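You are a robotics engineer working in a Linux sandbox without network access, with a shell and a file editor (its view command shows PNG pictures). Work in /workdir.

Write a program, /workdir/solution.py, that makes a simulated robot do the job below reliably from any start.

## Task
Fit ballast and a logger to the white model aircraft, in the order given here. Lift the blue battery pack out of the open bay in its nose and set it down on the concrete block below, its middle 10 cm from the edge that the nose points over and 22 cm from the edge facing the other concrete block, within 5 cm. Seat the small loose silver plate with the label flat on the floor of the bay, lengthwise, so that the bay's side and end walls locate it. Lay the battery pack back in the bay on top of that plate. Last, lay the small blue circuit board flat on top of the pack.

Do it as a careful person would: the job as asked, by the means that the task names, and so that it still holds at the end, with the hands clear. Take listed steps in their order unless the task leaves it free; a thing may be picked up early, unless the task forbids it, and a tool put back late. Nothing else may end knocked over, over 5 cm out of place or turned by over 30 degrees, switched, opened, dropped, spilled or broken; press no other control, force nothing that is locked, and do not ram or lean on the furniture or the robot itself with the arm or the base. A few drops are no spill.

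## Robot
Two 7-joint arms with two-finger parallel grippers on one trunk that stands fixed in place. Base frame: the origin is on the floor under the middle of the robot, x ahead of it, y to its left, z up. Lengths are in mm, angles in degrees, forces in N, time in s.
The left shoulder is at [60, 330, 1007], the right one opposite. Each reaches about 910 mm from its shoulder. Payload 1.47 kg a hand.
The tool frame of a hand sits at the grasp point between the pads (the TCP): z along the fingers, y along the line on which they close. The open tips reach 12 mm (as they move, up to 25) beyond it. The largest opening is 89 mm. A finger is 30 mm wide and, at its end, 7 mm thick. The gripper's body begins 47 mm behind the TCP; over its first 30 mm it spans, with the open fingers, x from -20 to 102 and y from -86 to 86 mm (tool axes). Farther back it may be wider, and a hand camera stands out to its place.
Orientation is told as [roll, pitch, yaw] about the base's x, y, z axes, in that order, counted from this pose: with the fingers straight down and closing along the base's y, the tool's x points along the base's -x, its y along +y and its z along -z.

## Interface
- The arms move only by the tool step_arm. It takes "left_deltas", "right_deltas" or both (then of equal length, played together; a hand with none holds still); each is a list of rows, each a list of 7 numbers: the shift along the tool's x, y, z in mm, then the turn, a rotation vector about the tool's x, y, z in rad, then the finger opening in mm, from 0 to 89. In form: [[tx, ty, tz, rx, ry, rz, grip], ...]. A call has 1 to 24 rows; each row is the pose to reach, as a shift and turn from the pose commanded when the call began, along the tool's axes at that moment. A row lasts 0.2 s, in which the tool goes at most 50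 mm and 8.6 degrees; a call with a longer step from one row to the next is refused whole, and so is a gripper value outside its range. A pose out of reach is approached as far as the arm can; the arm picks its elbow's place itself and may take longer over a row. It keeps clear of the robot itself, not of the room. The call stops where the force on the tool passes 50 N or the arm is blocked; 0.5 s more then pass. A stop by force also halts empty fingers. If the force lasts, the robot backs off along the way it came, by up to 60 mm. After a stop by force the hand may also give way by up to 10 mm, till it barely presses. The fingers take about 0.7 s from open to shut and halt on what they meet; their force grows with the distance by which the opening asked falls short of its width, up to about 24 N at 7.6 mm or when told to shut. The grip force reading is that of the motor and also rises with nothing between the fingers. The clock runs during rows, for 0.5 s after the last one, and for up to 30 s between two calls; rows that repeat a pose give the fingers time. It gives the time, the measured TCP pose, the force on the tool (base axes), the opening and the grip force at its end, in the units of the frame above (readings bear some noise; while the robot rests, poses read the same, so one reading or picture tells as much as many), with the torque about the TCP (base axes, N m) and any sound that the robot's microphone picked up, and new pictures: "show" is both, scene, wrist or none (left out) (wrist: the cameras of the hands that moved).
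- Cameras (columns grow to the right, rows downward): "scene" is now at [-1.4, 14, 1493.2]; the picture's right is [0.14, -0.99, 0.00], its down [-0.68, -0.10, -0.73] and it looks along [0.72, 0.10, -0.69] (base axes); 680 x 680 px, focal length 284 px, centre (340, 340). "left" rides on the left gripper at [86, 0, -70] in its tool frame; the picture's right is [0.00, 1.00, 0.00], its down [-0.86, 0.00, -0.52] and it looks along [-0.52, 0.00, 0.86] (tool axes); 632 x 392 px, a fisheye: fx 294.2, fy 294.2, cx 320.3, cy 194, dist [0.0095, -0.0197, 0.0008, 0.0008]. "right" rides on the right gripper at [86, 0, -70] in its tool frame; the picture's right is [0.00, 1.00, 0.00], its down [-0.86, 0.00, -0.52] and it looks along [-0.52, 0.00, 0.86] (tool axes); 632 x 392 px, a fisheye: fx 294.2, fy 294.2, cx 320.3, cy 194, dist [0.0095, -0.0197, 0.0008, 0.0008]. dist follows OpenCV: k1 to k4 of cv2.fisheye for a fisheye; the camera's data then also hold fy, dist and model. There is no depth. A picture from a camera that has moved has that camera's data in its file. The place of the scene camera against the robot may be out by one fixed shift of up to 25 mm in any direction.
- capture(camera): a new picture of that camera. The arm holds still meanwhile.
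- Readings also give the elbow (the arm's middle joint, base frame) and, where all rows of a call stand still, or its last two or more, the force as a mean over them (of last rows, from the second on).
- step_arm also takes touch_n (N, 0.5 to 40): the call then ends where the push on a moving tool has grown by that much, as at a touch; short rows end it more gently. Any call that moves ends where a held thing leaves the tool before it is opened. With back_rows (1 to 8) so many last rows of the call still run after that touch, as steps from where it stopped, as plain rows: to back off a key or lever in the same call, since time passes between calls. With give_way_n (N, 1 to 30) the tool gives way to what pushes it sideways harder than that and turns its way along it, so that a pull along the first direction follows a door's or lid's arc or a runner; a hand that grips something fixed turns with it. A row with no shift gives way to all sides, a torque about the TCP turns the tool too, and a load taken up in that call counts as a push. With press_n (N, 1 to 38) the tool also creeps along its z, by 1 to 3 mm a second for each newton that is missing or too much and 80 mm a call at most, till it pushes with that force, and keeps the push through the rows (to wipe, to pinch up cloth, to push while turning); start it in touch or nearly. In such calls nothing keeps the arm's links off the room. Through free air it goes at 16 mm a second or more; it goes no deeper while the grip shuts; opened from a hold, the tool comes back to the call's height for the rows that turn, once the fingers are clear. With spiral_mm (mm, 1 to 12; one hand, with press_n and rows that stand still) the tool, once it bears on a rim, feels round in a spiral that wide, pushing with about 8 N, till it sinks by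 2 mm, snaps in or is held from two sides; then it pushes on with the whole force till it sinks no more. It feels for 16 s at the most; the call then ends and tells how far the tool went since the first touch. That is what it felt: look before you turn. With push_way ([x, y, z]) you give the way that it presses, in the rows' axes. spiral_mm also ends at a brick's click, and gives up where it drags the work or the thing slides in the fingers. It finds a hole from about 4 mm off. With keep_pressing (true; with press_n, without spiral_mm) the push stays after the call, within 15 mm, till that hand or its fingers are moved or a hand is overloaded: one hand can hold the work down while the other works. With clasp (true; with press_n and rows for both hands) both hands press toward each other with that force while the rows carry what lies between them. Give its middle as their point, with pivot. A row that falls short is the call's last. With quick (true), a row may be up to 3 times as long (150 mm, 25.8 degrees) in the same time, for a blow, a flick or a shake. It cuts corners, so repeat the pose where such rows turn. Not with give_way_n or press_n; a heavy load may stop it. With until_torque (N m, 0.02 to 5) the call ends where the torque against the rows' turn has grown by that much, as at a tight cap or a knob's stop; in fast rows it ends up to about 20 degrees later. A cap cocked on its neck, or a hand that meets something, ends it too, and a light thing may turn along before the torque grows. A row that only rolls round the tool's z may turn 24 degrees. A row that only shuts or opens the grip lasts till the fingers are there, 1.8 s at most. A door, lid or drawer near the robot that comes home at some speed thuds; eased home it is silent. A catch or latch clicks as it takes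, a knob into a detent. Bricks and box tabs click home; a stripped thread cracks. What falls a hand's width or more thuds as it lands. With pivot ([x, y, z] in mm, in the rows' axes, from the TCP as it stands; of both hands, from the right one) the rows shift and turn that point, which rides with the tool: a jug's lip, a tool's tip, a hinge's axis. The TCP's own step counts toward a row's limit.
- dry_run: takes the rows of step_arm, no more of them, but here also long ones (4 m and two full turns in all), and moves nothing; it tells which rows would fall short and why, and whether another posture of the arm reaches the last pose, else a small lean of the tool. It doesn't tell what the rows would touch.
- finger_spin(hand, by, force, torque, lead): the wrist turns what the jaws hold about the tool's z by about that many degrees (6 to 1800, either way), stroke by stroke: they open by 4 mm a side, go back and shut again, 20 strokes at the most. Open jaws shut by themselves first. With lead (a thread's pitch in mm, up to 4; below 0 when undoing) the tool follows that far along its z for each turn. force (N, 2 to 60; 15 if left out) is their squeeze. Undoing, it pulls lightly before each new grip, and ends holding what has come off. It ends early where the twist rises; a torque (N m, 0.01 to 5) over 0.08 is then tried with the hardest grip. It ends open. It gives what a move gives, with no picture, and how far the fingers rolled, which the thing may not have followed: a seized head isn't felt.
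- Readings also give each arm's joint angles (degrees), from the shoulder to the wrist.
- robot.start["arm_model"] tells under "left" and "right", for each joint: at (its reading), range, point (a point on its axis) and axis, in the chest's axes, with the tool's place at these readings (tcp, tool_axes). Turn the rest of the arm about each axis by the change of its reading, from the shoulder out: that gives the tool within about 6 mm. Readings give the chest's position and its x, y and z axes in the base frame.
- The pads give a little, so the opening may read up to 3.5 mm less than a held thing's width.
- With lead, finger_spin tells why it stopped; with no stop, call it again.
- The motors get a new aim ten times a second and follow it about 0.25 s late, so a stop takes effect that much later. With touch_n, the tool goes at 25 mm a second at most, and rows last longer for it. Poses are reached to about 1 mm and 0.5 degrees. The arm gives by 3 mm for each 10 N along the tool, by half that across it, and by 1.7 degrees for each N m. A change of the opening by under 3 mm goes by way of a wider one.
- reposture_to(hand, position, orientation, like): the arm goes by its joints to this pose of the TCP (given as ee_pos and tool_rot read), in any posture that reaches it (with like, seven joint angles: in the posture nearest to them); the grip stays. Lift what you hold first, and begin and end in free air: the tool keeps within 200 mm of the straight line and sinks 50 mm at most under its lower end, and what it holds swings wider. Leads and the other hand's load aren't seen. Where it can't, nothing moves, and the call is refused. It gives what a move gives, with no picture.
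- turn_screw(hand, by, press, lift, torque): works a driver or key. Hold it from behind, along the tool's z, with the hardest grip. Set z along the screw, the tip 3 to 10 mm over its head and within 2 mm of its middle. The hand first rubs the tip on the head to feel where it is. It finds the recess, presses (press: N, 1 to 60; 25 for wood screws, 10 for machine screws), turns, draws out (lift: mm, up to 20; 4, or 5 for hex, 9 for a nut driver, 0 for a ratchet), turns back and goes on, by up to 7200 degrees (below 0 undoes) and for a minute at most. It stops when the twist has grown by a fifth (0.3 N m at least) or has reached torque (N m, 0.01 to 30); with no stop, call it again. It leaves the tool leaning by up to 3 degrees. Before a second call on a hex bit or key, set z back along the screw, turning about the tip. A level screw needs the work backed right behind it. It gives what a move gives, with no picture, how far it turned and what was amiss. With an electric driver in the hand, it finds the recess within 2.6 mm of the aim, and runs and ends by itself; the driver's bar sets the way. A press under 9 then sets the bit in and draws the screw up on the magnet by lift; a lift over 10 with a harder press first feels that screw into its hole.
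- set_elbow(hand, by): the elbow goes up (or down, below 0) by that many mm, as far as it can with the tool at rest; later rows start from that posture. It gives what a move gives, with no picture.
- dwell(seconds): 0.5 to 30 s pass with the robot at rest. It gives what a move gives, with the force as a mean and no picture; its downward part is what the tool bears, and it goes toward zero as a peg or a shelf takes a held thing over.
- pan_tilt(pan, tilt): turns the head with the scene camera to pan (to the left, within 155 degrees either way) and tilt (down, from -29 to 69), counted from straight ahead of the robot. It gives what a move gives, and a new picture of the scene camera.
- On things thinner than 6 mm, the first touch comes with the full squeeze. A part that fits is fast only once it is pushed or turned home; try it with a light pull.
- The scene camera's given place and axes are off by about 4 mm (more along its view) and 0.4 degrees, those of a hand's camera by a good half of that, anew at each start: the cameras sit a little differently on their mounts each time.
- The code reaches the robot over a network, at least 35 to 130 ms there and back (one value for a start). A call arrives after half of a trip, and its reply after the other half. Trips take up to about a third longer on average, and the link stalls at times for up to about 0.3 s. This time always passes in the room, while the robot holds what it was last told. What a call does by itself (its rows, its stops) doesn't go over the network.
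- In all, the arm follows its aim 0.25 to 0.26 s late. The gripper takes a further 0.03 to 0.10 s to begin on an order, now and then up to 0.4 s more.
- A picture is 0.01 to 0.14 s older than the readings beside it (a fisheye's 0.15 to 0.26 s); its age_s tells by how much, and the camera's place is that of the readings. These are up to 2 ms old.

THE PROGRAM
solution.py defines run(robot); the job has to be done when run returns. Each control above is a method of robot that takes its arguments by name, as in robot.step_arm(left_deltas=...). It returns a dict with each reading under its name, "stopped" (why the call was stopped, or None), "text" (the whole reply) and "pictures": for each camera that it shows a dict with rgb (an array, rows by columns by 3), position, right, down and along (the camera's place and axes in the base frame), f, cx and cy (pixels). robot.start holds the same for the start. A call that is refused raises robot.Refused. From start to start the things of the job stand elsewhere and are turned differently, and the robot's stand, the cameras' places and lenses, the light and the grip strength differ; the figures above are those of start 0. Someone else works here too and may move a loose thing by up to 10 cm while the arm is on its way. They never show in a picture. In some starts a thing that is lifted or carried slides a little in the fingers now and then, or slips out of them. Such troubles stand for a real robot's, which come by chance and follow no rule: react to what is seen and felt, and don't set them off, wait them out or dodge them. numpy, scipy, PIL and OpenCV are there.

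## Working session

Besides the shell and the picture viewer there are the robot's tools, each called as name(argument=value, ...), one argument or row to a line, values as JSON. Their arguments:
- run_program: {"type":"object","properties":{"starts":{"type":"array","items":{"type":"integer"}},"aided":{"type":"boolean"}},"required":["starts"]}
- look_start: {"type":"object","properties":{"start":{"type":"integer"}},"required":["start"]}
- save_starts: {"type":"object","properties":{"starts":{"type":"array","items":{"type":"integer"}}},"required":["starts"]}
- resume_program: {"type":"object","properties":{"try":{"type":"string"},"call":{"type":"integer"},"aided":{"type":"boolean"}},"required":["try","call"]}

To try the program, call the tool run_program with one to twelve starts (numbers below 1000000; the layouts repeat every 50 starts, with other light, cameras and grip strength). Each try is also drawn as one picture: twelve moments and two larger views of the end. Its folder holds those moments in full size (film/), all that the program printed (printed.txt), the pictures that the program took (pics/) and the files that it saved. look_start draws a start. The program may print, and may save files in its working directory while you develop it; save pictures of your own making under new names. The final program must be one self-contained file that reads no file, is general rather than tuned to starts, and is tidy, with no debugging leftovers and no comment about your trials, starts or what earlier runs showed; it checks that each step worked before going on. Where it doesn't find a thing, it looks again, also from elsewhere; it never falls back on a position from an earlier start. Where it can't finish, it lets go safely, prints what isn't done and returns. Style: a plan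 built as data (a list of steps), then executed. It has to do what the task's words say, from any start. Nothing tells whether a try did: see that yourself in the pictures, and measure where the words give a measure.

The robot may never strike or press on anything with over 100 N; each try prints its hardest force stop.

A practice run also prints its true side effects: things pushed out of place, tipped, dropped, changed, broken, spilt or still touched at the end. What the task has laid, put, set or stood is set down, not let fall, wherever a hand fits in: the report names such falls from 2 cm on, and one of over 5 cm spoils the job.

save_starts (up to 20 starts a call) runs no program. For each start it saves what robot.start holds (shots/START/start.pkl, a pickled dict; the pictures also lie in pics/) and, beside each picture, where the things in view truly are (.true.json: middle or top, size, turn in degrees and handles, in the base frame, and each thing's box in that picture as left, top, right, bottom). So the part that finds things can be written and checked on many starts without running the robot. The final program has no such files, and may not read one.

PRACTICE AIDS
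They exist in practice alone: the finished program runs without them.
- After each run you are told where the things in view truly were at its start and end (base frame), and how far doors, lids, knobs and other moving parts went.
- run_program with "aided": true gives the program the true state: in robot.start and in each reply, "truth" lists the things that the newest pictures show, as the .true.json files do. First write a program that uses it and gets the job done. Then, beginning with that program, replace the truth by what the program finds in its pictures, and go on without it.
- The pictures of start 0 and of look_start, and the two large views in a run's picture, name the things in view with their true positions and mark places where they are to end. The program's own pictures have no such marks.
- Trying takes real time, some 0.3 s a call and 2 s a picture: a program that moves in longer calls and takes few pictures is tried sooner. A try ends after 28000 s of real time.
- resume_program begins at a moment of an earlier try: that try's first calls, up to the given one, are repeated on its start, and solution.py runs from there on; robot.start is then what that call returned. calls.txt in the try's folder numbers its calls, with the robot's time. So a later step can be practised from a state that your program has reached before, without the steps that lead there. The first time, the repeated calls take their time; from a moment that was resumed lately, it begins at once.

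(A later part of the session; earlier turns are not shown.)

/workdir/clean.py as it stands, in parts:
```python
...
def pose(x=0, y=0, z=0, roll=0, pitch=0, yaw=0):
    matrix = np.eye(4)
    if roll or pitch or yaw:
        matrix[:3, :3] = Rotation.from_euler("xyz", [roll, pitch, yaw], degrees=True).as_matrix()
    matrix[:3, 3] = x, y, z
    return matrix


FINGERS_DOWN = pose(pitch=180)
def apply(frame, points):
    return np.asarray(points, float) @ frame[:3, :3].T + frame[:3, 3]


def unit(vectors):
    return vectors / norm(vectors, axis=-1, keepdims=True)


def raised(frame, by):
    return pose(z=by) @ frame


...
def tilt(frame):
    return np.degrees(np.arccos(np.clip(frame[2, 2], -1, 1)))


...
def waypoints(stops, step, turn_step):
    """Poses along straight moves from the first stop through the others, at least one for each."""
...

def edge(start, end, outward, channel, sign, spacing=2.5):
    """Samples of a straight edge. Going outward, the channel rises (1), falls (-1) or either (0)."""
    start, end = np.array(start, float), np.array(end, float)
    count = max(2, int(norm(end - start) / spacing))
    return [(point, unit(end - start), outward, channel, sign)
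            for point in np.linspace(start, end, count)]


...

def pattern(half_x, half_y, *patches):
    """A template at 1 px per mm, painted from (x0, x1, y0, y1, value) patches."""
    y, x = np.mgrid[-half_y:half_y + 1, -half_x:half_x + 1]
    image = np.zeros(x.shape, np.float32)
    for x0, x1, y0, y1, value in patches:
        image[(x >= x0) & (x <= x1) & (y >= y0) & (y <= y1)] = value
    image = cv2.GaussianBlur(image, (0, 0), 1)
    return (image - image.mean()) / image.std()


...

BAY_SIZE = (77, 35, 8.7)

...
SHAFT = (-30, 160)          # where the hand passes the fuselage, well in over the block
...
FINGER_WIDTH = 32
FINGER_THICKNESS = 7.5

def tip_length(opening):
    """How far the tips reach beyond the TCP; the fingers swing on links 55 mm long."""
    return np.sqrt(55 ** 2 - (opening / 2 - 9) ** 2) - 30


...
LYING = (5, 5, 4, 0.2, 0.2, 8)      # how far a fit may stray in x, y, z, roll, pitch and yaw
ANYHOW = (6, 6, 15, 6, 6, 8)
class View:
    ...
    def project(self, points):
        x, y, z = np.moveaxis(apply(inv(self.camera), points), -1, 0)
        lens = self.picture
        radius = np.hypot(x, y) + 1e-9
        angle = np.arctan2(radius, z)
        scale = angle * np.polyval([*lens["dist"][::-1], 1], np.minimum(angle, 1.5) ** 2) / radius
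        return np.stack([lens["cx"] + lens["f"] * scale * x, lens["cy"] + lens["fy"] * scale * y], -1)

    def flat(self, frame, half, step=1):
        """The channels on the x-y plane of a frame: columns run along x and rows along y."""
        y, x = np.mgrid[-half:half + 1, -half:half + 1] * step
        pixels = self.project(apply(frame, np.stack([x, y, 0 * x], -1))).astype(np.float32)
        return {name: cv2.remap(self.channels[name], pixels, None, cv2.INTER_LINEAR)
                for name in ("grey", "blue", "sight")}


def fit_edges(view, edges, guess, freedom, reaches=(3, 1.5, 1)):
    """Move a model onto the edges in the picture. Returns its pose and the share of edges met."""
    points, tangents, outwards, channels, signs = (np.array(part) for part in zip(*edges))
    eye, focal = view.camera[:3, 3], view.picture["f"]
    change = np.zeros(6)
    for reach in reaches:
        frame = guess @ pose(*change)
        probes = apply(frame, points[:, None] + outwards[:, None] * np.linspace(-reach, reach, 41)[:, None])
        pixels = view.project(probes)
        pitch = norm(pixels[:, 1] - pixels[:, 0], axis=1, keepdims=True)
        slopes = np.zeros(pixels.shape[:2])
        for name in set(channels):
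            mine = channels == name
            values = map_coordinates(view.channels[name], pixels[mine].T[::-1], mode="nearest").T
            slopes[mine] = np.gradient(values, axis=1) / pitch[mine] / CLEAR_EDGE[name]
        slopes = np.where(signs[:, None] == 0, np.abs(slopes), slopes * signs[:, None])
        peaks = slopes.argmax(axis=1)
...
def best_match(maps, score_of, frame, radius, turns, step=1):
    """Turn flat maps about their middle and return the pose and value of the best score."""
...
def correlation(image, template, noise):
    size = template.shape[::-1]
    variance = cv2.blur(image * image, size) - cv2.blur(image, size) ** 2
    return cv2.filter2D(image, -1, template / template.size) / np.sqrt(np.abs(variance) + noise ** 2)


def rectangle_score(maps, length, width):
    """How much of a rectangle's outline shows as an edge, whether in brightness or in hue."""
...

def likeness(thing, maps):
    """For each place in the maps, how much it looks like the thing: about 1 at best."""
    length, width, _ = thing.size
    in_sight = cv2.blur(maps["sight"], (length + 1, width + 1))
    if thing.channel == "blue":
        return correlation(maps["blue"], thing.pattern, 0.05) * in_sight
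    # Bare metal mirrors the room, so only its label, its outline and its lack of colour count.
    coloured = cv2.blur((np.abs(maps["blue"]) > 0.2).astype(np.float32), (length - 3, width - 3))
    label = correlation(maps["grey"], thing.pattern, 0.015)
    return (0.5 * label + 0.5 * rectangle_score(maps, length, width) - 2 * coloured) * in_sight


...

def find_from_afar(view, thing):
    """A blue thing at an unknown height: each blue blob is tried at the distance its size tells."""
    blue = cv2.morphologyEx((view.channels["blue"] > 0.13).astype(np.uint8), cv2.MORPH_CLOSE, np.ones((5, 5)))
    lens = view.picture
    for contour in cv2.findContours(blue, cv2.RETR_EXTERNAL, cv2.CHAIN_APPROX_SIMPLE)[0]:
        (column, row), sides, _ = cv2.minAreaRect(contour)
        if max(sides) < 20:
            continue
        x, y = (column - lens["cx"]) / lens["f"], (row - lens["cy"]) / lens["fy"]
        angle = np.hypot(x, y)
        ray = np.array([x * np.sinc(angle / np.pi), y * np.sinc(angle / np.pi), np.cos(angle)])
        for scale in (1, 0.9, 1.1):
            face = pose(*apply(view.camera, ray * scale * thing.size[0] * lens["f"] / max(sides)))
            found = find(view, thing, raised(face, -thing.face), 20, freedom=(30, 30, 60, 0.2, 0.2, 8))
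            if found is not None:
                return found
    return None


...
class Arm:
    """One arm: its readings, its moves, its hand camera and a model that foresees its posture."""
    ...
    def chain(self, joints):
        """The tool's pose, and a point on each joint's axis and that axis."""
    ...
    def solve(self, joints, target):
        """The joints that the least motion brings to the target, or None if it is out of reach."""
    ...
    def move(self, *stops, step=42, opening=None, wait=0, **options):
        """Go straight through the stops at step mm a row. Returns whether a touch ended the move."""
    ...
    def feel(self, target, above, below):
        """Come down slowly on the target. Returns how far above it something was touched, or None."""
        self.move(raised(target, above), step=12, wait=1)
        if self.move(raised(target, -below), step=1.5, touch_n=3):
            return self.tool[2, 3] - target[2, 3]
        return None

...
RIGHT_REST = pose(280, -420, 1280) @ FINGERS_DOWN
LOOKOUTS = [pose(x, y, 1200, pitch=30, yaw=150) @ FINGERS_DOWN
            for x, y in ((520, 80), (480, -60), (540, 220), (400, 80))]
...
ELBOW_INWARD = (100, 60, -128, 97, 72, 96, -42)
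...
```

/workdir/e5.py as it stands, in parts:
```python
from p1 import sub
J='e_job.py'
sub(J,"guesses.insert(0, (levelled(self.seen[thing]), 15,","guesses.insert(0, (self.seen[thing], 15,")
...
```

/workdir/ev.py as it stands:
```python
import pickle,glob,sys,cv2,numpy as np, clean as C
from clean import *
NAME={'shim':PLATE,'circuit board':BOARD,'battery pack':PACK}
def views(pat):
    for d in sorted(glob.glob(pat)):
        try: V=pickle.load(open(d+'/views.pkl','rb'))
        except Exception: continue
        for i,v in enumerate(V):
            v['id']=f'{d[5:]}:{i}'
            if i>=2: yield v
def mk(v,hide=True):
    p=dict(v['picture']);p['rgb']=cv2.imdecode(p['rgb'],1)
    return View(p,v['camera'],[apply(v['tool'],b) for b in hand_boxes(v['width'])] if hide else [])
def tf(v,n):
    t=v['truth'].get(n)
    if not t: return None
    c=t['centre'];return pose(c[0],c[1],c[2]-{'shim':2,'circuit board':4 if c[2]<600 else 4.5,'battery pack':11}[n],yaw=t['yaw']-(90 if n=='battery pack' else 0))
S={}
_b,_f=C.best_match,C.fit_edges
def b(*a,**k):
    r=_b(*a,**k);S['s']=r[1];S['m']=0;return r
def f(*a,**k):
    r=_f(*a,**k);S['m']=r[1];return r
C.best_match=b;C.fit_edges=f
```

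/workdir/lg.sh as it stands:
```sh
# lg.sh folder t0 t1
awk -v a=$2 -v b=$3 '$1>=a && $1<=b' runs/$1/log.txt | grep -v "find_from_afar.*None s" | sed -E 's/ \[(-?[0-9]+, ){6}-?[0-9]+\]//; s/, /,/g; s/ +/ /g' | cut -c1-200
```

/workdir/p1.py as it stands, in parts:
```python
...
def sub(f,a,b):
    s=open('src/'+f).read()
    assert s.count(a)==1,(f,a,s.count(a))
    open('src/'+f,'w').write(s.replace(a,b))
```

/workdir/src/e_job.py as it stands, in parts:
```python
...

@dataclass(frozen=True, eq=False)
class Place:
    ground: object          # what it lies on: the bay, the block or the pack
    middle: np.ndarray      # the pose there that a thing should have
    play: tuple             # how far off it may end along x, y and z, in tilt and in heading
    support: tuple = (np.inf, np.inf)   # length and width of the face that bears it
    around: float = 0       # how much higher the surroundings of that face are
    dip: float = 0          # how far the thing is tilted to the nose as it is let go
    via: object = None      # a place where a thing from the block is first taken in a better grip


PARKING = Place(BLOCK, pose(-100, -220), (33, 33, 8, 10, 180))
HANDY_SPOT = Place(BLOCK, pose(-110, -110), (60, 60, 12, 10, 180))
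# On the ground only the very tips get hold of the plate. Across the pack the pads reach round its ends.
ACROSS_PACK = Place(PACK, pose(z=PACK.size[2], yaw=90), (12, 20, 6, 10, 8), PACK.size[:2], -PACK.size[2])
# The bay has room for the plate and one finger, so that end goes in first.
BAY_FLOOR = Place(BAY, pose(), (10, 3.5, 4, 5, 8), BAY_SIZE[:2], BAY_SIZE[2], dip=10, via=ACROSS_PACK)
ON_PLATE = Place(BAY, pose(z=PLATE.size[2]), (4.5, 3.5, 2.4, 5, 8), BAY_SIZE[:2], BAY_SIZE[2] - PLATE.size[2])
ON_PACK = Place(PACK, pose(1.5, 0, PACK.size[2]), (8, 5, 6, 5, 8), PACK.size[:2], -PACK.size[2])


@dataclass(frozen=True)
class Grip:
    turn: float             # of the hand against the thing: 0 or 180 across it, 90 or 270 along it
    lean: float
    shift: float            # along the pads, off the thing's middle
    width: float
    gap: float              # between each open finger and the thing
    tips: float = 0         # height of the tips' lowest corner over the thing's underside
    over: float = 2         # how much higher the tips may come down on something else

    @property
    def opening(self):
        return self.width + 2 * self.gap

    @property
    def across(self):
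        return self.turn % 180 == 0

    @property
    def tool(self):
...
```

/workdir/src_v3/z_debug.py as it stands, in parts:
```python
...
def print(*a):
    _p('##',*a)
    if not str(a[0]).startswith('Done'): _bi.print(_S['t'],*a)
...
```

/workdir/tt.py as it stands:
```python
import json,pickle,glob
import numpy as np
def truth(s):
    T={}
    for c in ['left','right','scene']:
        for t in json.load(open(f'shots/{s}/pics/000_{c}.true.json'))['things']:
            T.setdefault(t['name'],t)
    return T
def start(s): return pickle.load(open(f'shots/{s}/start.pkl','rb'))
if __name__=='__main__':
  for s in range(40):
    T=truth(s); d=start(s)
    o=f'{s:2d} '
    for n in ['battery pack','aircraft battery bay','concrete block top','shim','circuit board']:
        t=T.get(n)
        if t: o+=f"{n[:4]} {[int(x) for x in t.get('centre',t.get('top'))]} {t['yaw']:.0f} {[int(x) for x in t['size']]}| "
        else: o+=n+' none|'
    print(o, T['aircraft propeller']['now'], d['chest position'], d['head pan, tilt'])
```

```bash
cd /workdir; cat > h1.py <<'EOF'
import tt,numpy as np,sys
from clean import *
np.set_printoptions(suppress=True,linewidth=150)
class R: pass
S={}
for s in range(40):
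    b=tt.truth(s)['aircraft battery bay']['top']; S.setdefault((int(b[0]),int(b[1])),s)
print(S)
r=R(); r.start=tt.start(0); L,H=Arm(r,'left'),Arm(r,'right'); print(H.limits.T)
def follow(a,j,stops):
    J=[]
    for t in waypoints(stops,40,8):
        j=a.solve(j,t)
        if j is None: return None
        J.append(j)
    return np.array(J)
rest=follow(H,H.joints,[H.tool,RIGHT_REST])[-1]; print(np.round(rest))
for h,lean,sw in [(110,45,120),(110,35,135),(110,45,140),(110,25,120)]:
  for b in [(557,109),(593,39),(699,109),(628,180),(663,39)]:
    bay=pose(*b,994,yaw=146); T=bay@pose(*SHAFT,h,pitch=lean)@pose(yaw=sw)@FINGERS_DOWN
    jl=follow(L,L.solve(np.array(ELBOW_INWARD,float),LOOKOUTS[0]),[LOOKOUTS[0],bay@pose(*SHAFT,65,pitch=25)@FINGERS_DOWN,T])
    mid=T@pose(z=22)@FINGERS_DOWN
    o=''
    for r0 in (0,180):
        G=mid@pose(43,pitch=90)@FINGERS_DOWN@pose(yaw=r0)
        jr=follow(H,rest,[RIGHT_REST,G@pose(z=-80),G])
        o+=f' | {None if jr is None else np.round(jr[-1])}'+(f' el {np.round(H.chain(jr[-1])[1][3])}' if jr is not None and r0==0 else '')
    print(h,lean,sw,b,None if jl is None else np.round(jl[-1]),o)
EOF
python3 h1.py
```

```text
{(593, 74): 0, (663, 145): 1, (593, 145): 2, (628, 109): 4, (557, 109): 6, (663, 74): 10, (699, 109): 12, (628, 39): 15, (628, 180): 32}
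[[-175. -116. -175.   27. -175.  -95. -175.]
 [ 175.  118.  175.  181.  175.  178.  175.]]
[  62.  -45.  -29.   86.  -27.  132. -158.]
110 45 120 (557, 109) [ 117.   80. -121.  119.   95.   77.   79.]  | [  87.  -40.  -63.  134.   43.   32. -133.] el [  96. -504. 1246.] | [ 117. -107.  -64.  131.  -70.   53. -236.]
110 45 120 (593, 39) [ 110.   77. -114.  104.   95.   71.   86.]  | [  86.  -43.  -72.  127.   35.   42. -132.] el [  97. -519. 1234.] | [ 114. -112.  -59.  124.  -65.   63. -245.]
110 45 120 (699, 109) [  93.   67. -106.   95.   96.   69.   76.]  | [ 123.  -40.  -98.  104.   35.   40. -131.] el [ 209. -463. 1228.] | [ 131.  -98.  -65.  101.  -61.   54. -253.]
110 45 120 (628, 180) [ 106.   71. -117.  116.   95.   76.   68.]  | [ 117.  -29.  -87.  117.   53.   32. -138.] el [ 171. -432. 1264.] | [ 130.  -95.  -70.  115.  -68.   43. -239.]
110 45 120 (663, 39) [  98.   72. -107.   92.   95.   68.   85.]  | [ 105.  -41.  -88.  112.   33.   45. -132.] el [ 159. -503. 1228.] | [ 122. -106.  -60.  109.  -61.   62. -252.]
110 35 135 (557, 109) [ 111.   77. -122.  110.   88.   87.   97.]  | [  98.  -22.  -84.  116.   50.   65. -130.] el [ 127. -424. 1282.] | [ 124. -102.  -62.  116.  -51.   66. -242.]
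110 35 135 (593, 39) [ 103.   74. -115.   94.   89.   83.  105.]  | [ 105.  -32.  -94.  108.   37.   69. -127.] el [ 150. -468. 1255.] | [ 122. -103.  -58.  107.  -48.   76. -248.]
110 35 135 (699, 109) [  86.   67. -107.   84.   89.   80.   98.]  | [ 140.  -46. -112.   81.   25.   66. -115.] el [ 263. -436. 1198.] | [ 142.  -91.  -64.   79.  -44.   73. -258.]
110 35 135 (628, 180) [  99.   70. -118.  107.   88.   86.   87.]  | [ 136.  -32. -108.   99.   40.   56. -121.] el [ 216. -412. 1247.] | [ 139.  -92.  -67.   98.  -48.   60. -248.]
110 35 135 (663, 39) [  90.   70. -108.   80.   89.   80.  106.]  | [ 124.  -42. -106.   91.   28.   70. -120.] el [ 217. -472. 1216.] | [ 131.  -97.  -60.   89.  -45.   78. -256.]
110 45 140 (557, 109) [ 117.   79. -121.  119.   94.   76.   99.]  | [  98.  -16.  -83.  111.   45.   68. -131.] el [ 122. -395. 1291.] | [ 127.  -94.  -60.  110.  -50.   72. -247.]
110 45 140 (593, 39) [ 110.   76. -114.  104.   95.   71.  106.]  | [ 107.  -28.  -94.  103.   31.   72. -127.] el [ 150. -448. 1265.] | [ 125.  -96.  -57.  101.  -48.   82. -253.]
110 45 140 (699, 109) [  94.   67. -106.   95.   95.   69.   96.]  | [ 145.  -45. -113.   74.   16.   70. -114.] el [ 268. -418. 1201.] | [ 145.  -84.  -66.   72.  -45.   80. -264.]
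110 45 140 (628, 180) [ 106.   71. -117.  116.   95.   75.   88.]  | [ 141.  -30. -111.   93.   31.   60. -119.] el [ 217. -396. 1251.] | [ 142.  -84.  -67.   92.  -47.   68. -253.]
110 45 140 (663, 39) [  98.   71. -107.   92.   95.   68.  105.]  | [ 128.  -39. -107.   85.   20.   73. -120.] el [ 222. -455. 1224.] | [ 134.  -89.  -60.   83.  -46.   84. -262.]
110 25 120 (557, 109) [ 104.   73. -122.   99.   82.   97.   85.]  | [  88.  -35.  -71.  132.   61.   45. -134.] el [ 104. -484. 1258.] | [ 115. -113.  -69.  132.  -64.   48. -229.]
110 25 120 (593, 39) [  95.   70. -115.   81.   84.   94.   95.]  | [  90.  -38.  -81.  125.   50.   53. -130.] el [ 112. -505. 1243.] | [ 113. -117.  -64.  124.  -58.   59. -237.]
110 25 120 (699, 109) [  76.   65. -106.   69.   84.   91.   89.]  | [ 126.  -43. -103.  102.   45.   47. -125.] el [ 225. -469. 1212.] | [ 132. -104.  -66.  101.  -53.   51. -245.]
110 25 120 (628, 180) [  92.   68. -117.   96.   82.   95.   76.]  | [ 122.  -31.  -96.  115.   65.   42. -135.] el [ 187. -433. 1256.] | [ 130. -101.  -72.  116.  -60.   38. -233.]
110 25 120 (663, 39) [  80.   67. -107.   64.   85.   91.   97.]  | [ 109.  -42.  -96.  110.   44.   53. -126.] el [ 176. -502. 1221.] | [ 121. -110.  -63.  109.  -53.   59. -244.]
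```

```bash
cd /workdir; sh lg.sh 011_start33 50 130| grep -E "pack \[|Grip|feel"; cat > h2.py <<'EOF'
from ev import *
v=[v for v in views('runs/011_start33')][10]; vw=mk(v); im=np.ascontiguousarray(vw.picture['rgb'][...,::-1]); S=5
im=(255*(im/255.)**0.45).astype(np.uint8); im=cv2.resize(im,None,fx=S,fy=S,interpolation=cv2.INTER_CUBIC)
w=v['width'];tip=tip_length(w)
for h in range(0,50,5):
  for t in (0,7,10,13,16):
    for s in (1,-1):
      p=vw.project(apply(v['tool'],[(16,s*(w/2+t),tip-h)]))[0]; cv2.circle(im,tuple(((p+.5)*S).astype(int)),2,(0,0,255),-1)
cv2.imwrite('v/out.png',im[220*S:392*S,60*S:260*S])
EOF
python3 h2.py
```

```text
 55.3 find locate15 v 8 battery pack [584.5,105.5,556.1,3.3,-0.5,130.8] s 0.81 m 1.0 true [585.0,104.0,561.0] -139.0 0 ERR [-0.5 1.5 -4.9]
 58.1 find locate15 v 9 battery pack [584.5,105.8,556.2,3.3,-0.8,131.0] s 0.82 m 1.0 true [585.0,104.0,561.0] -139.0 0 ERR [-0.5 1.8 -4.8]
 58.1 Grip(turn=0,lean=0,shift=0,width=30,gap=7,tips=np.float64(0.0),over=2) ['ACROSS_PACK']
 68.0 feel pick_up [492.8,-39.4,574.3,-180.0,0.0,-129.6] err -0.6 xy [-1.0,-0.1]
 80.8 find locate15 v 11 battery pack [584.3,106.1,556.3,3.3,-1.1,131.2] s 0.82 m 1.0 true [585.0,104.0,561.0] -139.0 0 ERR [-0.7 2.1 -4.7]
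 80.8 Grip(turn=90,lean=0,shift=0,width=60,gap=3,tips=np.float64(1.902044397478221),over=2) ['ACROSS_PACK']
 89.0 feel pick_up [555.8,46.4,573.0,180.0,0.0,-46.3] err 10.3 xy [0.3,-1.5]
 93.5 find locate15 v 13 battery pack [585.0,105.9,556.1,3.1,-0.7,131.0] s 0.82 m 1.0 true [585.0,104.0,561.0] -139.0 0 ERR [ 0. 1.9 -4.9]
 93.5 Grip(turn=90,lean=0,shift=7,width=60,gap=5,tips=np.float64(-0.7780260570682458),over=2) ['ACROSS_PACK']
 100.3 feel pick_up [550.9,51.6,569.1,180.0,0.0,-46.9] err 13.5 xy [0.7,-0.4]
 104.8 find locate15 v 15 battery pack [585.6,105.7,556.1,3.4,-0.6,131.0] s 0.81 m 1.0 true [586.0,104.0,561.0] -139.0 0 ERR [-0.4 1.7 -4.9]
 104.8 Grip(turn=90,lean=0,shift=0,width=60,gap=5,tips=np.float64(0.4210842002219124),over=2) ['ACROSS_PACK']
 111.3 feel pick_up [555.8,46.7,570.4,180.0,0.0,-46.4] err 12.4 xy [0.4,-1.6]
 116.8 find locate15 v 17 battery pack [586.6,105.6,556.0,3.4,-0.9,131.1] s 0.81 m 1.0 true [587.0,103.0,561.0] -139.0 0 ERR [-0.4 2.6 -5. ]
 116.8 Grip(turn=90,lean=0,shift=0,width=60,gap=5,tips=np.float64(-0.730105146033452),over=2) ['ACROSS_PACK']
 123.6 feel pick_up [555.8,46.5,569.3,180.0,0.0,-46.1] err 13.2 xy [-0.2,-0.5]
 128.2 find locate15 v 19 battery pack [587.4,104.8,556.4,3.3,-1.0,131.2] s 0.8 m 1.0 true [588.0,103.0,561.0] -139.0 0 ERR [-0.6 1.8 -4.6]
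 128.2 Grip(turn=90,lean=0,shift=0,width=60,gap=5,tips=np.float64(-0.040572600431232786),over=2) ['ACROSS_PACK']
```

View /workdir/v/out.png

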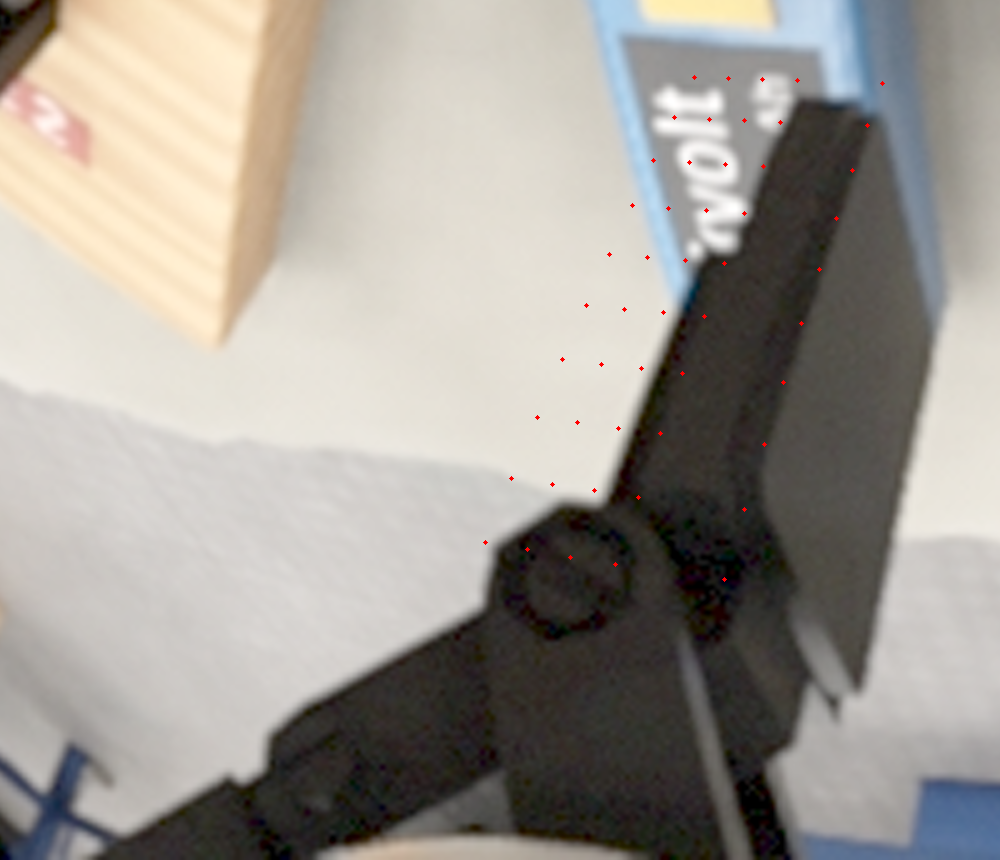

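```bash
cd /workdir; sh lg.sh 011_start0 48 60; head -c 1500 runs/011_start0/calls.txt | head -5; sed -n 28,34p runs/011_start0/calls.txt | cut -c1-100
```

```text
 48.0 . 26 l [584.7,27.3,583.4] [-0.1,-1.2,130.7] w 34.3 0.1 F [1.1,-0.2,-0.5] 
 49.1 . 27 l [585.0,28.1,616.2] [-0.1,-1.1,130.7] w 34.3 0.0 F [-0.3,0.5,0.8] 
 51.5 . 28 l [453.3,-47.7,745.3] [0.2,24.8,145.7] w 88.5 0.1 F [0.1,0.3,0.0] 
 52.5 . 29 l [453.3,-47.9,744.9] [0.1,24.7,145.7] w 88.5 0.0 F [0.5,0.1,-0.3] 
 53.5 . 30 l [453.3,-47.9,744.9] [0.2,24.7,145.7] w 88.5 0.1 F [0.0,0.4,0.8] PIC 
 53.5 find locate15 v 8 plate [490.8,-46.0,549.4,-4.1,-0.4,46.3] s 0.96 m 0.82 true [490.0,-46.0,552.0] 46.0 0 ERR [ 0.8 0. -2.6]
 53.5 find locate15 v 8 circuit board [513.5,-104.4,551.9,0.2,-0.3,38.9] s 0.89 m 1.0 true [513.0,-104.0,554.0] -141.0 0 ERR [ 0.5 -0.4 -2.1]
 53.5 find locate15 v 8 battery pack [585.5,29.0,556.3,2.8,-0.4,130.9] s 0.83 m 1.0 true [584.0,28.0,561.0] -139.0 0 ERR [ 1.5 1. -4.7]
 53.5 ## Done: set the battery pack down on the block
 55.3 . 31 l [453.4,-49.2,739.5] [-0.2,25.1,145.5] w 88.5 0.0 F [-0.1,-0.3,0.0] 
 56.3 . 32 l [453.5,-49.0,739.6] [-0.2,25.2,145.6] w 88.5 0.0 F [0.4,0.2,0.4] PIC 
 56.3 find locate15 v 9 battery pack [585.4,28.8,556.9,2.7,-0.6,131.1] s 0.83 m 1.0 true [584.0,28.0,561.0] -139.0 0 ERR [ 1.4 0.8 -4.1]
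 56.3 find locate15 v 9 circuit board [513.7,-104.6,552.4,0.2,-0.8,39.0] s 0.89 m 1.0 true [513.0,-104.0,554.0] -141.0 0 ERR [ 0.7 -0.6 -1.6]
 56.3 find locate15 v 9 plate [490.9,-46.2,549.2,-3.4,-0.4,46.5] s 0.96 m 0.88 true [490.0,-46.0,552.0] 46.0 0 ERR [ 0.9 -0.2 -2.8]
 56.3 Grip(turn=0,lean=0,shift=0,width=30,gap=7,tips=np.float64(0.0),over=2) ['ACROSS_PACK']
1 2.0 s step_arm
2 5.1 s reposture_to
3 6.0 s step_arm
4 7.0 s step_arm
5 9.0 s step_arm
28 51.5 s step_arm
29 52.5 s set_elbow
30 53.5 s step_arm
31 55.3 s step_arm
32 56.3 s step_arm
33 61.0 s step_arm
34 62.0 s step_arm
```

```bash
cd /workdir; cat clean.py > solution.py; cat >> solution.py <<'EOF'

def run(robot):
    import pickle
    class A(Arm):
        def __init__(s,robot):
            s.robot,s.side,s.reading=robot,'left',robot.start; s.aim=s.tool; s.opening=34; s.loaded=False
    a=A(robot)
    def pack():
        a.move(wait=1,show='wrist'); t=[t for t in a.reading['truth'] if t['name']=='battery pack'][0]
        return pose(*t['centre'][:2],550,yaw=t['yaw']-90)
    P=pack()
    for op,turn,ds in ((66,90,(24,20,17,15,13,11,9)),(36,90,(24,20,17,15,13,11,9)),(44,0,(26,22,20,18,17))):
        for d in ds:
            off=35+d+(op/2 if turn else 0)
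            T=P@pose(off,0,1.5,yaw=-turn)@FINGERS_DOWN@pose(z=-tip_length(op))
            a.move(raised(T,35),opening=op)
            e=a.feel(T,24,0); F=a.reading['left_contact_force']; x=(inv(P)@a.tool)[0,3]-off
            a.move(raised(T,35),step=12); Q=pack()
            print(op,turn,d,round(d+x,1),None if e is None else round(e+1.5,1),F,np.round((inv(P)@Q)[:2,3],1)); P=Q
EOF
```

```text
(no output)
```

resume_program(
  try="011_start0",
  call=27,
  aided=true,
)

```text
start 0: the program ran to its end; ended at 193 s after 96 calls; force stops 0; side effects: none; picture: runs/012_start0/film.png
truly, at the start (base frame, mm): battery pack middle [593.0, 74.0, 1005.0], turned -124.0 degrees; concrete block top top [537.0, -14.0, 550.0], turned -135.0 degrees; shim middle [490.0, -46.0, 552.0], turned 46.0 degrees; aircraft battery bay top [593.0, 74.0, 994.0], turned -124.0 degrees; circuit board middle [513.0, -104.0, 554.0], turned -141.0 degrees; aircraft propeller middle [474.0, 163.0, 976.0], turned to -0.0 degrees (shut 0.0, open 360.0); right wing middle [563.0, -396.0, 979.0], turned to 0.0 degrees (shut -5.0, open 5.0)
truly, at the end (base frame, mm): battery pack middle [587.0, 27.0, 561.0], turned -140.0 degrees; concrete block top top [537.0, -14.0, 550.0], turned -135.0 degrees; shim middle [490.0, -46.0, 552.0], turned 46.0 degrees; aircraft battery bay top [593.0, 74.0, 995.0], turned -124.0 degrees; circuit board middle [513.0, -104.0, 554.0], turned -141.0 degrees; size five bolt middle [538.0, -12.0, 553.0], turned -70.0 degrees; blue blower air hose middle [775.0, -225.0, 610.0]; aircraft propeller middle [474.0, 163.0, 976.0], turned to -0.0 degrees (shut 0.0, open 360.0); right wing middle [563.0, -396.0, 979.0], turned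 to 0.0 degrees (shut -5.0, open 5.0); blue cooling blower speed dial middle [657.0, -351.0, 585.0], turned to 0.0 degrees (shut 0.0, open 100.0); blue cooling blower middle [726.0, -342.0, 589.0], turned -111.0 degrees
truly, parts that move: aircraft propeller turns from 0 (shut) to 360 (open) degrees: -0 at the start, -0 to -0 on the way, -0 at the end; right wing turns from -5 (shut) to 5 (open) degrees: 0 at the start, 0 to 0 on the way, 0 at the end; model aircraft slides from -6 (shut) to 6 (open) mm: -0 at the start, -0.2 to -0 on the way, 0 at the end; blue cooling blower speed dial turns from 0 (shut) to 100 (open) degrees: 0 at the start, 0 to 0 on the way, 0 at the end
66 90 24 23.5 None [-0.4, -0.6, 0.2] [-0. -0.]
66 90 20 20.5 None [0.0, 0.4, -0.4] [-0. -0.]
66 90 17 16.9 None [0.5, 0.3, 0.4] [-0. -0.]
66 90 15 14.5 None [-0.4, 0.3, -0.1] [-0. -0.]
66 90 13 12.7 14.2 [-0.2, 0.3, 0.6] [-1.4 -0.1]
66 90 11 11.1 14.3 [0.0, -0.2, 0.1] [-0.7 -0.8]
66 90 9 8.9 14.2 [-0.4, -0.5, 1.2] [-0. -0.]
36 90 24 24.0 None [-0.1, 0.2, -0.6] [-0. -0.]
36 90 20 19.1 None [-0.1, 0.2, 0.1] [-0. -0.]
36 90 17 16.3 None [-1.2, -0.5, 0.8] [-0. -0.]
36 90 15 15.1 None [0.1, 0.7, 0.0] [-0. -0.]
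36 90 13 12.7 14.4 [0.1, 0.2, 0.2] [-0. -0.]
36 90 11 11.4 14.2 [-0.2, -0.3, 1.6] [ 0. -0.]
36 90 9 9.2 14.3 [-0.7, 0.1, -0.1] [-0.6 -0.8]
44 0 26 25.3 None [0.7, -0.3, 0.9] [ 0. -0.]
44 0 22 21.7 None [-0.5, -0.3, 0.6] [ 0. -0.]
44 0 20 20.5 None [0.5, -0.6, -0.4] [ 0. -0.]
44 0 18 18.2 None [-0.4, -0.6, -0.4] [ 0. -0.]
44 0 17 17.1 None [-0.2, 0.3, 0.2] [ 0. -0.]
```

```bash
cd /workdir; cat > e6.py <<'EOF'
from p1 import sub
import re
M='b_models.py'; V='c_vision.py'; J='e_job.py'
s=open('src/'+M).read()
a=s.index('def edge('); b=s.index('def pattern(')
s=s[:a]+'''def edge(start, end, outward, channel, sign, spacing=2.5, side=0):
    """Samples of a straight edge. Going outward, the channel rises (1), falls (-1) or either (0).

    It shows on the side toward the camera (1), on the side away from it (-1) or on either (0).
    """
    start, end = np.array(start, float), np.array(end, float)
    count = max(2, int(norm(end - start) / spacing))
    return [(point, unit(end - start), outward, channel, sign, side)
            for point in np.linspace(start, end, count)]


def outline(x0, x1, y0, y1, z, channel, sign, side=0):
    return (edge((x0, y0 + 2, z), (x0, y1 - 2, z), (-1, 0, 0), channel, sign, 1.5, side)
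            + edge((x1, y0 + 2, z), (x1, y1 - 2, z), (1, 0, 0), channel, sign, 1.5, side)
            + edge((x0 + 2, y0, z), (x1 - 2, y0, z), (0, -1, 0), channel, sign, side=side)
            + edge((x0 + 2, y1, z), (x1 - 2, y1, z), (0, 1, 0), channel, sign, side=side))


'''+s[b:]
a=s.index('@dataclass(frozen=True, eq=False)\nclass Thing'); b=s.index('BAY_SIZE =')
s=s[:a]+'''@dataclass(frozen=True, eq=False)
class Shape:
    """A thing as it is with one of its faces up."""
    size: tuple             # length, width, height
    faces: tuple            # heights at which the camera looks for its pattern
    channel: str            # the channel in which that pattern shows
    pattern: np.ndarray
    edges: list
    tips: float             # how far above its underside the finger tips take it, if they can
    rolls: tuple = ()       # one of these turns about its length brings it right side up


def plain_blue(size, bottom, tips, rolls):
    """A shape that shows nothing but a blue box, from that height up to its top."""
    x, y, top = size[0] // 2, size[1] // 2, size[2]
    edges = outline(-x, x, -y, y, top - 1, "tint", -1, -1) + outline(-x, x, -y, y, bottom + 1, "tint", -1, 1)
    return Shape(size, (bottom, top), "blue", pattern(x + 5, y + 5, (-x, x, -y, y, 1)), edges, tips, rolls)


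PACK, PLATE, BOARD = "battery pack", "plate", "circuit board"
PACK_SIZE, PLATE_SIZE, BOARD_SIZE = (70, 30, 22), (60, 30, 4), (60, 40, 9)
PLATE_LABEL = pattern(11, 4, (-10, -7, -2, 2, -0.8), (-3, 9, -2, 1, -1))
PLATE_RIM = outline(-30, 30, -15, 15, 4, "grey", 0)

SHAPES = {                  # right side up, and then as a fall may leave it
    PACK: (
        Shape(PACK_SIZE, (22.3,), "blue",
              pattern(35, 14, (-35, 35, -15, 15, 1), (-24, 29, -10, 10, 0), (-35, -27, -7, 7, -1.2)),
              outline(-24.8, 29.6, -10.75, 10.75, 22.3, "tint", 1), tips=6.5),
        plain_blue(PACK_SIZE, 0, tips=6.5, rolls=(180,)),
        plain_blue((70, 22, 30), 0, tips=10, rolls=(90, 270))),
    PLATE: (
        Shape(PLATE_SIZE, (4,), "grey", PLATE_LABEL, PLATE_RIM + outline(-12, 12, -4.9, 4.9, 4, "grey", 0), tips=-8),
        Shape(PLATE_SIZE, (4,), "grey", PLATE_LABEL, PLATE_RIM, tips=-8, rolls=(180,))),
    BOARD: (
        Shape(BOARD_SIZE, (1.6,), "blue",
              pattern(35, 25, (-30, 30, -20, 20, 1), (-8, 8, -8, 8, 0), (-30, -20, -5, 5, 0),
                      (-12, 28, -20, -14, 0), (13, 26, 1, 15, 0.6)),
              edge((-27, 20, 1.6), (27, 20, 1.6), (0, 1, 0), "tint", -1)
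              + edge((-28, -20, 1.6), (-19, -20, 1.6), (0, -1, 0), "tint", -1, 1)
              + edge((30, -9, 1.6), (30, 18, 1.6), (1, 0, 0), "tint", -1)
              + edge((-30, 9, 1.6), (-30, 18, 1.6), (-1, 0, 0), "tint", -1, 1.5)
              + edge((-30, -18, 1.6), (-30, -9, 1.6), (-1, 0, 0), "tint", -1, 1.5), tips=-4),
        plain_blue(BOARD_SIZE, 7, tips=-4, rolls=(180,))),
}

'''+s[b:]
open('src/'+M,'w').write(s)
sub(M,"FINGER_THICKNESS = 7.5","TIP_THICKNESS = 7.5\nFINGER_THICKNESS = 14.5     # the room that a finger needs from 7 mm behind its tip on")

sub(V,'''    points, tangents, outwards, channels, signs = (np.array(part) for part in zip(*edges))
    eye, focal = view.camera[:3, 3], view.picture["f"]
''','''    eye, focal = view.camera[:3, 3], view.picture["f"]
    local_eye = apply(inv(guess), eye)
    showing = [(point, tangent, outward, channel, sign) for point, tangent, outward, channel, sign, side in edges
               if side * ((local_eye - point) @ outward) >= 0]
    points, tangents, outwards, channels, signs = (np.array(part) for part in zip(*showing))
''')
s=open('src/'+V).read()
a=s.index('def likeness('); b=s.index('def find_from_afar(')
s=s[:a]+'''def likeness(shape, maps):
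    """For each place in the maps, how much it looks like the shape: about 1 at best."""
    length, width, _ = shape.size
    in_sight = cv2.blur(maps["sight"], (length + 1, width + 1))
    if shape.channel == "blue":
        return correlation(maps["blue"], shape.pattern, 0.05) * in_sight
    # Bare metal mirrors the room, so only its label, its outline and its lack of colour count.
    coloured = cv2.blur((np.abs(maps["blue"]) > 0.2).astype(np.float32), (length - 3, width - 3))
    label = correlation(maps["grey"], shape.pattern, 0.015)
    face = 1 - cv2.dilate(np.abs(label), np.ones((5, 5))) ** 2 if shape.rolls else label
    return (0.5 * face + 0.5 * rectangle_score(maps, length, width) - 2 * coloured) * in_sight


def match(view, shape, guess, radius, turns, freedom):
    """The best pose for a shape within a radius of the guess, and how well it suits: 2 at best."""
    planes = [view.flat(guess @ pose(z=height), int(radius) + 48) for height in shape.faces]
    maps = {name: np.min([plane[name] for plane in planes], axis=0) for name in planes[0]}
    rough, score = best_match(maps, lambda turned: likeness(shape, turned), guess, radius, turns)
    if score < 0.55:
        return rough, score
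    frame, met = fit_edges(view, shape.edges, rough, freedom)
    return frame, score + met


def find(view, shapes, guess, radius, turns=range(0, 360, 6), freedom=LYING):
    """The shape that is seen best near the guess and its pose, or None twice. A blank face must suit better."""
    best, best_margin = (None, None), 0
    for shape in shapes:
        frame, quality = match(view, shape, guess, radius, turns, freedom)
        margin = 2 * (quality - 1.6) if shape.rolls else quality - 1.3
        if margin > best_margin:
            best, best_margin = (shape, frame), margin
    return best


'''+s[b:]
open('src/'+V,'w').write(s)
sub(V,'''    lens = view.picture
    for contour''','''    lens, shape = view.picture, SHAPES[thing][0]
    for contour''')
sub(V,"ray * scale * thing.size[0]","ray * scale * shape.size[0]")
sub(V,"found = find(view, thing, raised(face, -thing.face), 20,","_, found = find(view, [shape], raised(face, -shape.faces[0]), 20,")
EOF
python3 e6.py; cat src/[a-d]_*.py > clean.py
cat > ev4.py <<'EOF'
from ev import *
import collections,sys
# quality of every shape on recorded views, wide search
part=int(sys.argv[2]); k=0
for v in views(sys.argv[1]):
    k+=1
    if v['load'] or not v['truth']: continue
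    flipped=any(t.get('tilt',0)>45 for n,t in v['truth'].items() if n in NAME and t['centre'][2]>500)
    if (k%int(sys.argv[3])!=part and not flipped) or (flipped and k%2!=part%2): continue
    vw=mk(v); st=int(v['id'].split('start')[1].split(':')[0]); import tt
    b=tt.truth(st)['aircraft battery bay']['top']; blk=pose(b[0]-13,b[1]-46,549,yaw=134)@pose(100,220)
    up=v['tool'][2,3]>950
    if up and norm(v['tool'][:2,3]-b[:2])>90: continue
    g,rad=(pose(*b,yaw=146)@pose(z=8.7),70) if up else (blk@pose(-130,-160),230)
    for n,th in NAME.items():
        t=v['truth'].get(n)
        for i,sh in enumerate(SHAPES[th]):
            if i==0 and not (t and t['tilt']>45): continue
            f,q=match(vw,sh,g,rad,range(0,360 if i==0 else 180,6),ANYHOW)
            c=(f@pose(z=sh.size[2]/2))[:3,3]
            on=[m for m in NAME if m in v['truth'] and norm(c[:2]-v['truth'][m]['centre'][:2])<20]
            print(v['id'],'UP' if up else int(v['tool'][2,3]),n[:4],i,'TRUE' if n in on and t['tilt']>45 else 'missed' if t and t['tilt']>45 and not up and t['centre'][2]>500 else 'false',f"{q:.2f} {S['s']:.2f}",[m[:4] for m in on],np.round(c-t['centre'],1) if n in on else '',round(tilt(f)),flush=True)
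EOF
export OMP_NUM_THREADS=1; (timeout 560 python3 ev4.py "runs/01[01]*" 0 6 > v/q0.txt & timeout 560 python3 ev4.py "runs/01[01]*" 3 6 > v/q1.txt; wait); cat v/q0.txt v/q1.txt | sort > v/q.txt; wc -l v/q.txt; grep -E "TRUE|missed" v/q.txt; grep false v/q.txt | sort -k6 -r | head -25
```

```text
727 v/q.txt
010_start13:24 739 batt 0 missed 1.02 0.60 []  2
010_start13:24 739 batt 1 TRUE 1.92 0.92 ['batt'] [  3.5  -0.1 -10.5] 2
010_start13:24 739 batt 2 TRUE 1.75 0.75 ['batt'] [ 2.3  0.7 -8.9] 19
010_start13:25 661 batt 0 missed 0.99 0.65 []  2
010_start13:25 661 batt 1 TRUE 1.88 0.88 ['batt'] [ 1.   1.4 -4. ] 6
010_start13:25 661 batt 2 TRUE 1.86 0.88 ['batt'] [ 1.8  2.5 -6.8] 18
010_start13:26 630 batt 0 missed 1.02 0.62 []  1
010_start13:26 630 batt 1 TRUE 1.29 0.76 ['batt'] [-4.5  1.8 -6.5] 1
010_start13:26 630 batt 2 TRUE 1.28 0.71 ['batt'] [-5.3 11.3 12.2] 3
010_start13:27 639 batt 0 missed 0.96 0.64 []  1
010_start13:27 639 batt 1 TRUE 1.88 0.89 ['batt'] [ 0.9  0.5 -3. ] 3
010_start13:27 639 batt 2 TRUE 1.86 0.86 ['batt'] [ 2.6  2.6 -7.4] 7
010_start13:28 850 batt 0 missed 0.95 0.58 []  0
010_start13:28 850 batt 1 TRUE 1.91 0.91 ['batt'] [  5.5  -1.1 -14.9] 4
010_start13:28 850 batt 2 TRUE 1.71 0.74 ['batt'] [  4.1  -0.2 -13.5] 21
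010_start14:22 738 circ 0 TRUE 1.63 0.63 ['circ'] [ 1.1 -0.5  7.5] 0
010_start14:22 738 circ 1 TRUE 1.90 0.90 ['circ'] [ 1.2 -0.7  1.3] 3
010_start14:23 616 circ 0 TRUE 1.65 0.65 ['circ'] [0.8 0.  7.2] 1
010_start14:23 616 circ 1 TRUE 1.94 0.94 ['circ'] [ 0.5 -0.1  0.2] 0
010_start14:25 UP circ 0 TRUE 0.48 0.48 ['shim', 'circ', 'batt'] [  3.3   5.2 -17.8] 0
010_start14:25 UP circ 1 TRUE 1.76 0.76 ['shim', 'circ', 'batt'] [-0.2 -0.1 -1.6] 2
011_start1:10 659 batt 0 missed 0.98 0.66 []  0
011_start1:10 659 batt 1 TRUE 1.60 0.79 ['batt'] [ -1.    9.8 -11.2] 4
011_start1:10 659 batt 2 TRUE 1.47 0.75 ['batt'] [2.6 0.7 1.5] 2
011_start1:11 625 batt 0 missed 0.95 0.63 []  4
011_start1:11 625 batt 1 TRUE 1.86 0.87 ['batt'] [-0.  -0.2 -3.1] 3
011_start1:11 625 batt 2 TRUE 1.86 0.86 ['batt'] [-2.5  1.3 -7.1] 5
011_start1:12 639 batt 0 missed 0.93 0.66 []  2
011_start1:12 639 batt 1 missed 0.50 0.50 []  0
011_start1:12 639 batt 2 missed 0.50 0.50 []  0
011_start1:13 846 batt 0 missed 0.95 0.58 []  1
011_start1:13 846 batt 1 TRUE 1.91 0.91 ['batt'] [  2.5   1.9 -11.9] 11
011_start1:13 846 batt 2 TRUE 1.21 0.71 ['batt'] [ 1.9 -4.8  1.9] 1
011_start1:9 739 batt 0 missed 0.90 0.60 []  2
011_start1:9 739 batt 1 TRUE 1.80 0.86 ['batt'] [  0.5  10.3 -21.5] 4
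011_start1:9 739 batt 2 TRUE 1.31 0.72 ['batt'] [ 1.8 -1.  13.4] 4
011_start7:18 746 shim 0 missed 1.21 0.64 []  1
011_start7:18 746 shim 1 TRUE 1.98 1.00 ['shim'] [ 0.3  0.7 -3.3] 7
011_start7:19 661 shim 0 missed 1.11 0.60 []  5
011_start7:19 661 shim 1 TRUE 1.97 0.99 ['shim'] [ 0.3  1.5 -2.8] 6
011_start7:20 631 shim 0 missed 1.22 0.61 []  1
011_start7:20 631 shim 1 TRUE 2.00 1.00 ['shim'] [ 0.6  0.2 -3. ] 5
011_start7:21 641 shim 0 missed 1.31 0.57 ['batt']  5
011_start7:21 641 shim 1 TRUE 1.15 0.83 ['shim'] [  1.4 -11.4  -3.8] 3
011_start7:22 848 shim 0 missed 0.76 0.58 []  1
011_start7:22 848 shim 1 TRUE 1.99 0.99 ['shim'] [ 0.2  1.  -4.6] 7
010_start18:8 UP shim 1 false 1.87 0.98 []  10
010_start13:7 UP shim 1 false 1.86 0.98 []  14
010_start17:8 UP shim 1 false 1.86 0.96 []  5
011_start1:8 UP shim 1 false 1.85 0.94 []  15
011_start7:24 UP shim 1 false 1.81 0.97 []  1
010_start13:29 UP shim 1 false 1.80 0.93 ['shim'] [-13.1  10.3   6.2] 5
011_start7:23 UP shim 1 false 1.79 0.97 []  18
011_start16:18 UP shim 1 false 1.77 0.93 ['shim'] [-1.6 -3.6  8.1] 8
010_start13:19 UP shim 1 false 1.75 0.94 ['shim'] [-13.5  10.3   5.6] 4
011_start1:7 UP shim 1 false 1.74 0.95 []  18
011_start2:17 741 circ 1 false 1.74 0.74 ['circ'] [ 0.9 -0.5 -5.6] 2
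011_start2:8 740 circ 1 false 1.73 0.74 ['circ'] [ 0.6 -0.6 -4.7] 3
010_start18:17 735 circ 1 false 1.73 0.73 ['circ'] [-0.4  0.2 -6.1] 3
011_start7:18 746 circ 1 false 1.73 0.73 ['circ'] [-0.3  0.2 -6.7] 2
010_start13:4 740 circ 1 false 1.73 0.73 ['circ'] [ 0.1  0.7 -6.8] 1
010_start13:28 850 circ 1 false 1.72 0.76 ['circ'] [-0.3  0.1 -5.3] 3
010_start18:23 735 circ 1 false 1.72 0.73 ['circ'] [-0.3  0.2 -6.2] 3
010_start13:24 739 circ 1 false 1.72 0.73 ['circ'] [ 0.4 -0.1 -6.2] 2
011_start24:19 741 circ 1 false 1.72 0.73 ['circ'] [ 0.2  0.8 -6.5] 1
010_start18:11 735 circ 1 false 1.72 0.72 ['circ'] [-0.6  0.  -6.5] 2
010_start14:20 738 circ 1 false 1.72 0.72 ['circ'] [ 0.1 -0.1 -6.5] 1
011_start7:22 848 circ 1 false 1.71 0.76 ['circ'] [-1.4  0.8 -4.9] 4
011_start24:4 734 circ 1 false 1.71 0.73 ['circ'] [ 0.3  0.6 -6.2] 2
010_start14:8 738 circ 1 false 1.71 0.71 ['circ'] [ 0.  -0.6 -6.4] 1
010_start26:7 UP shim 1 false 1.70 0.96 []  6
```

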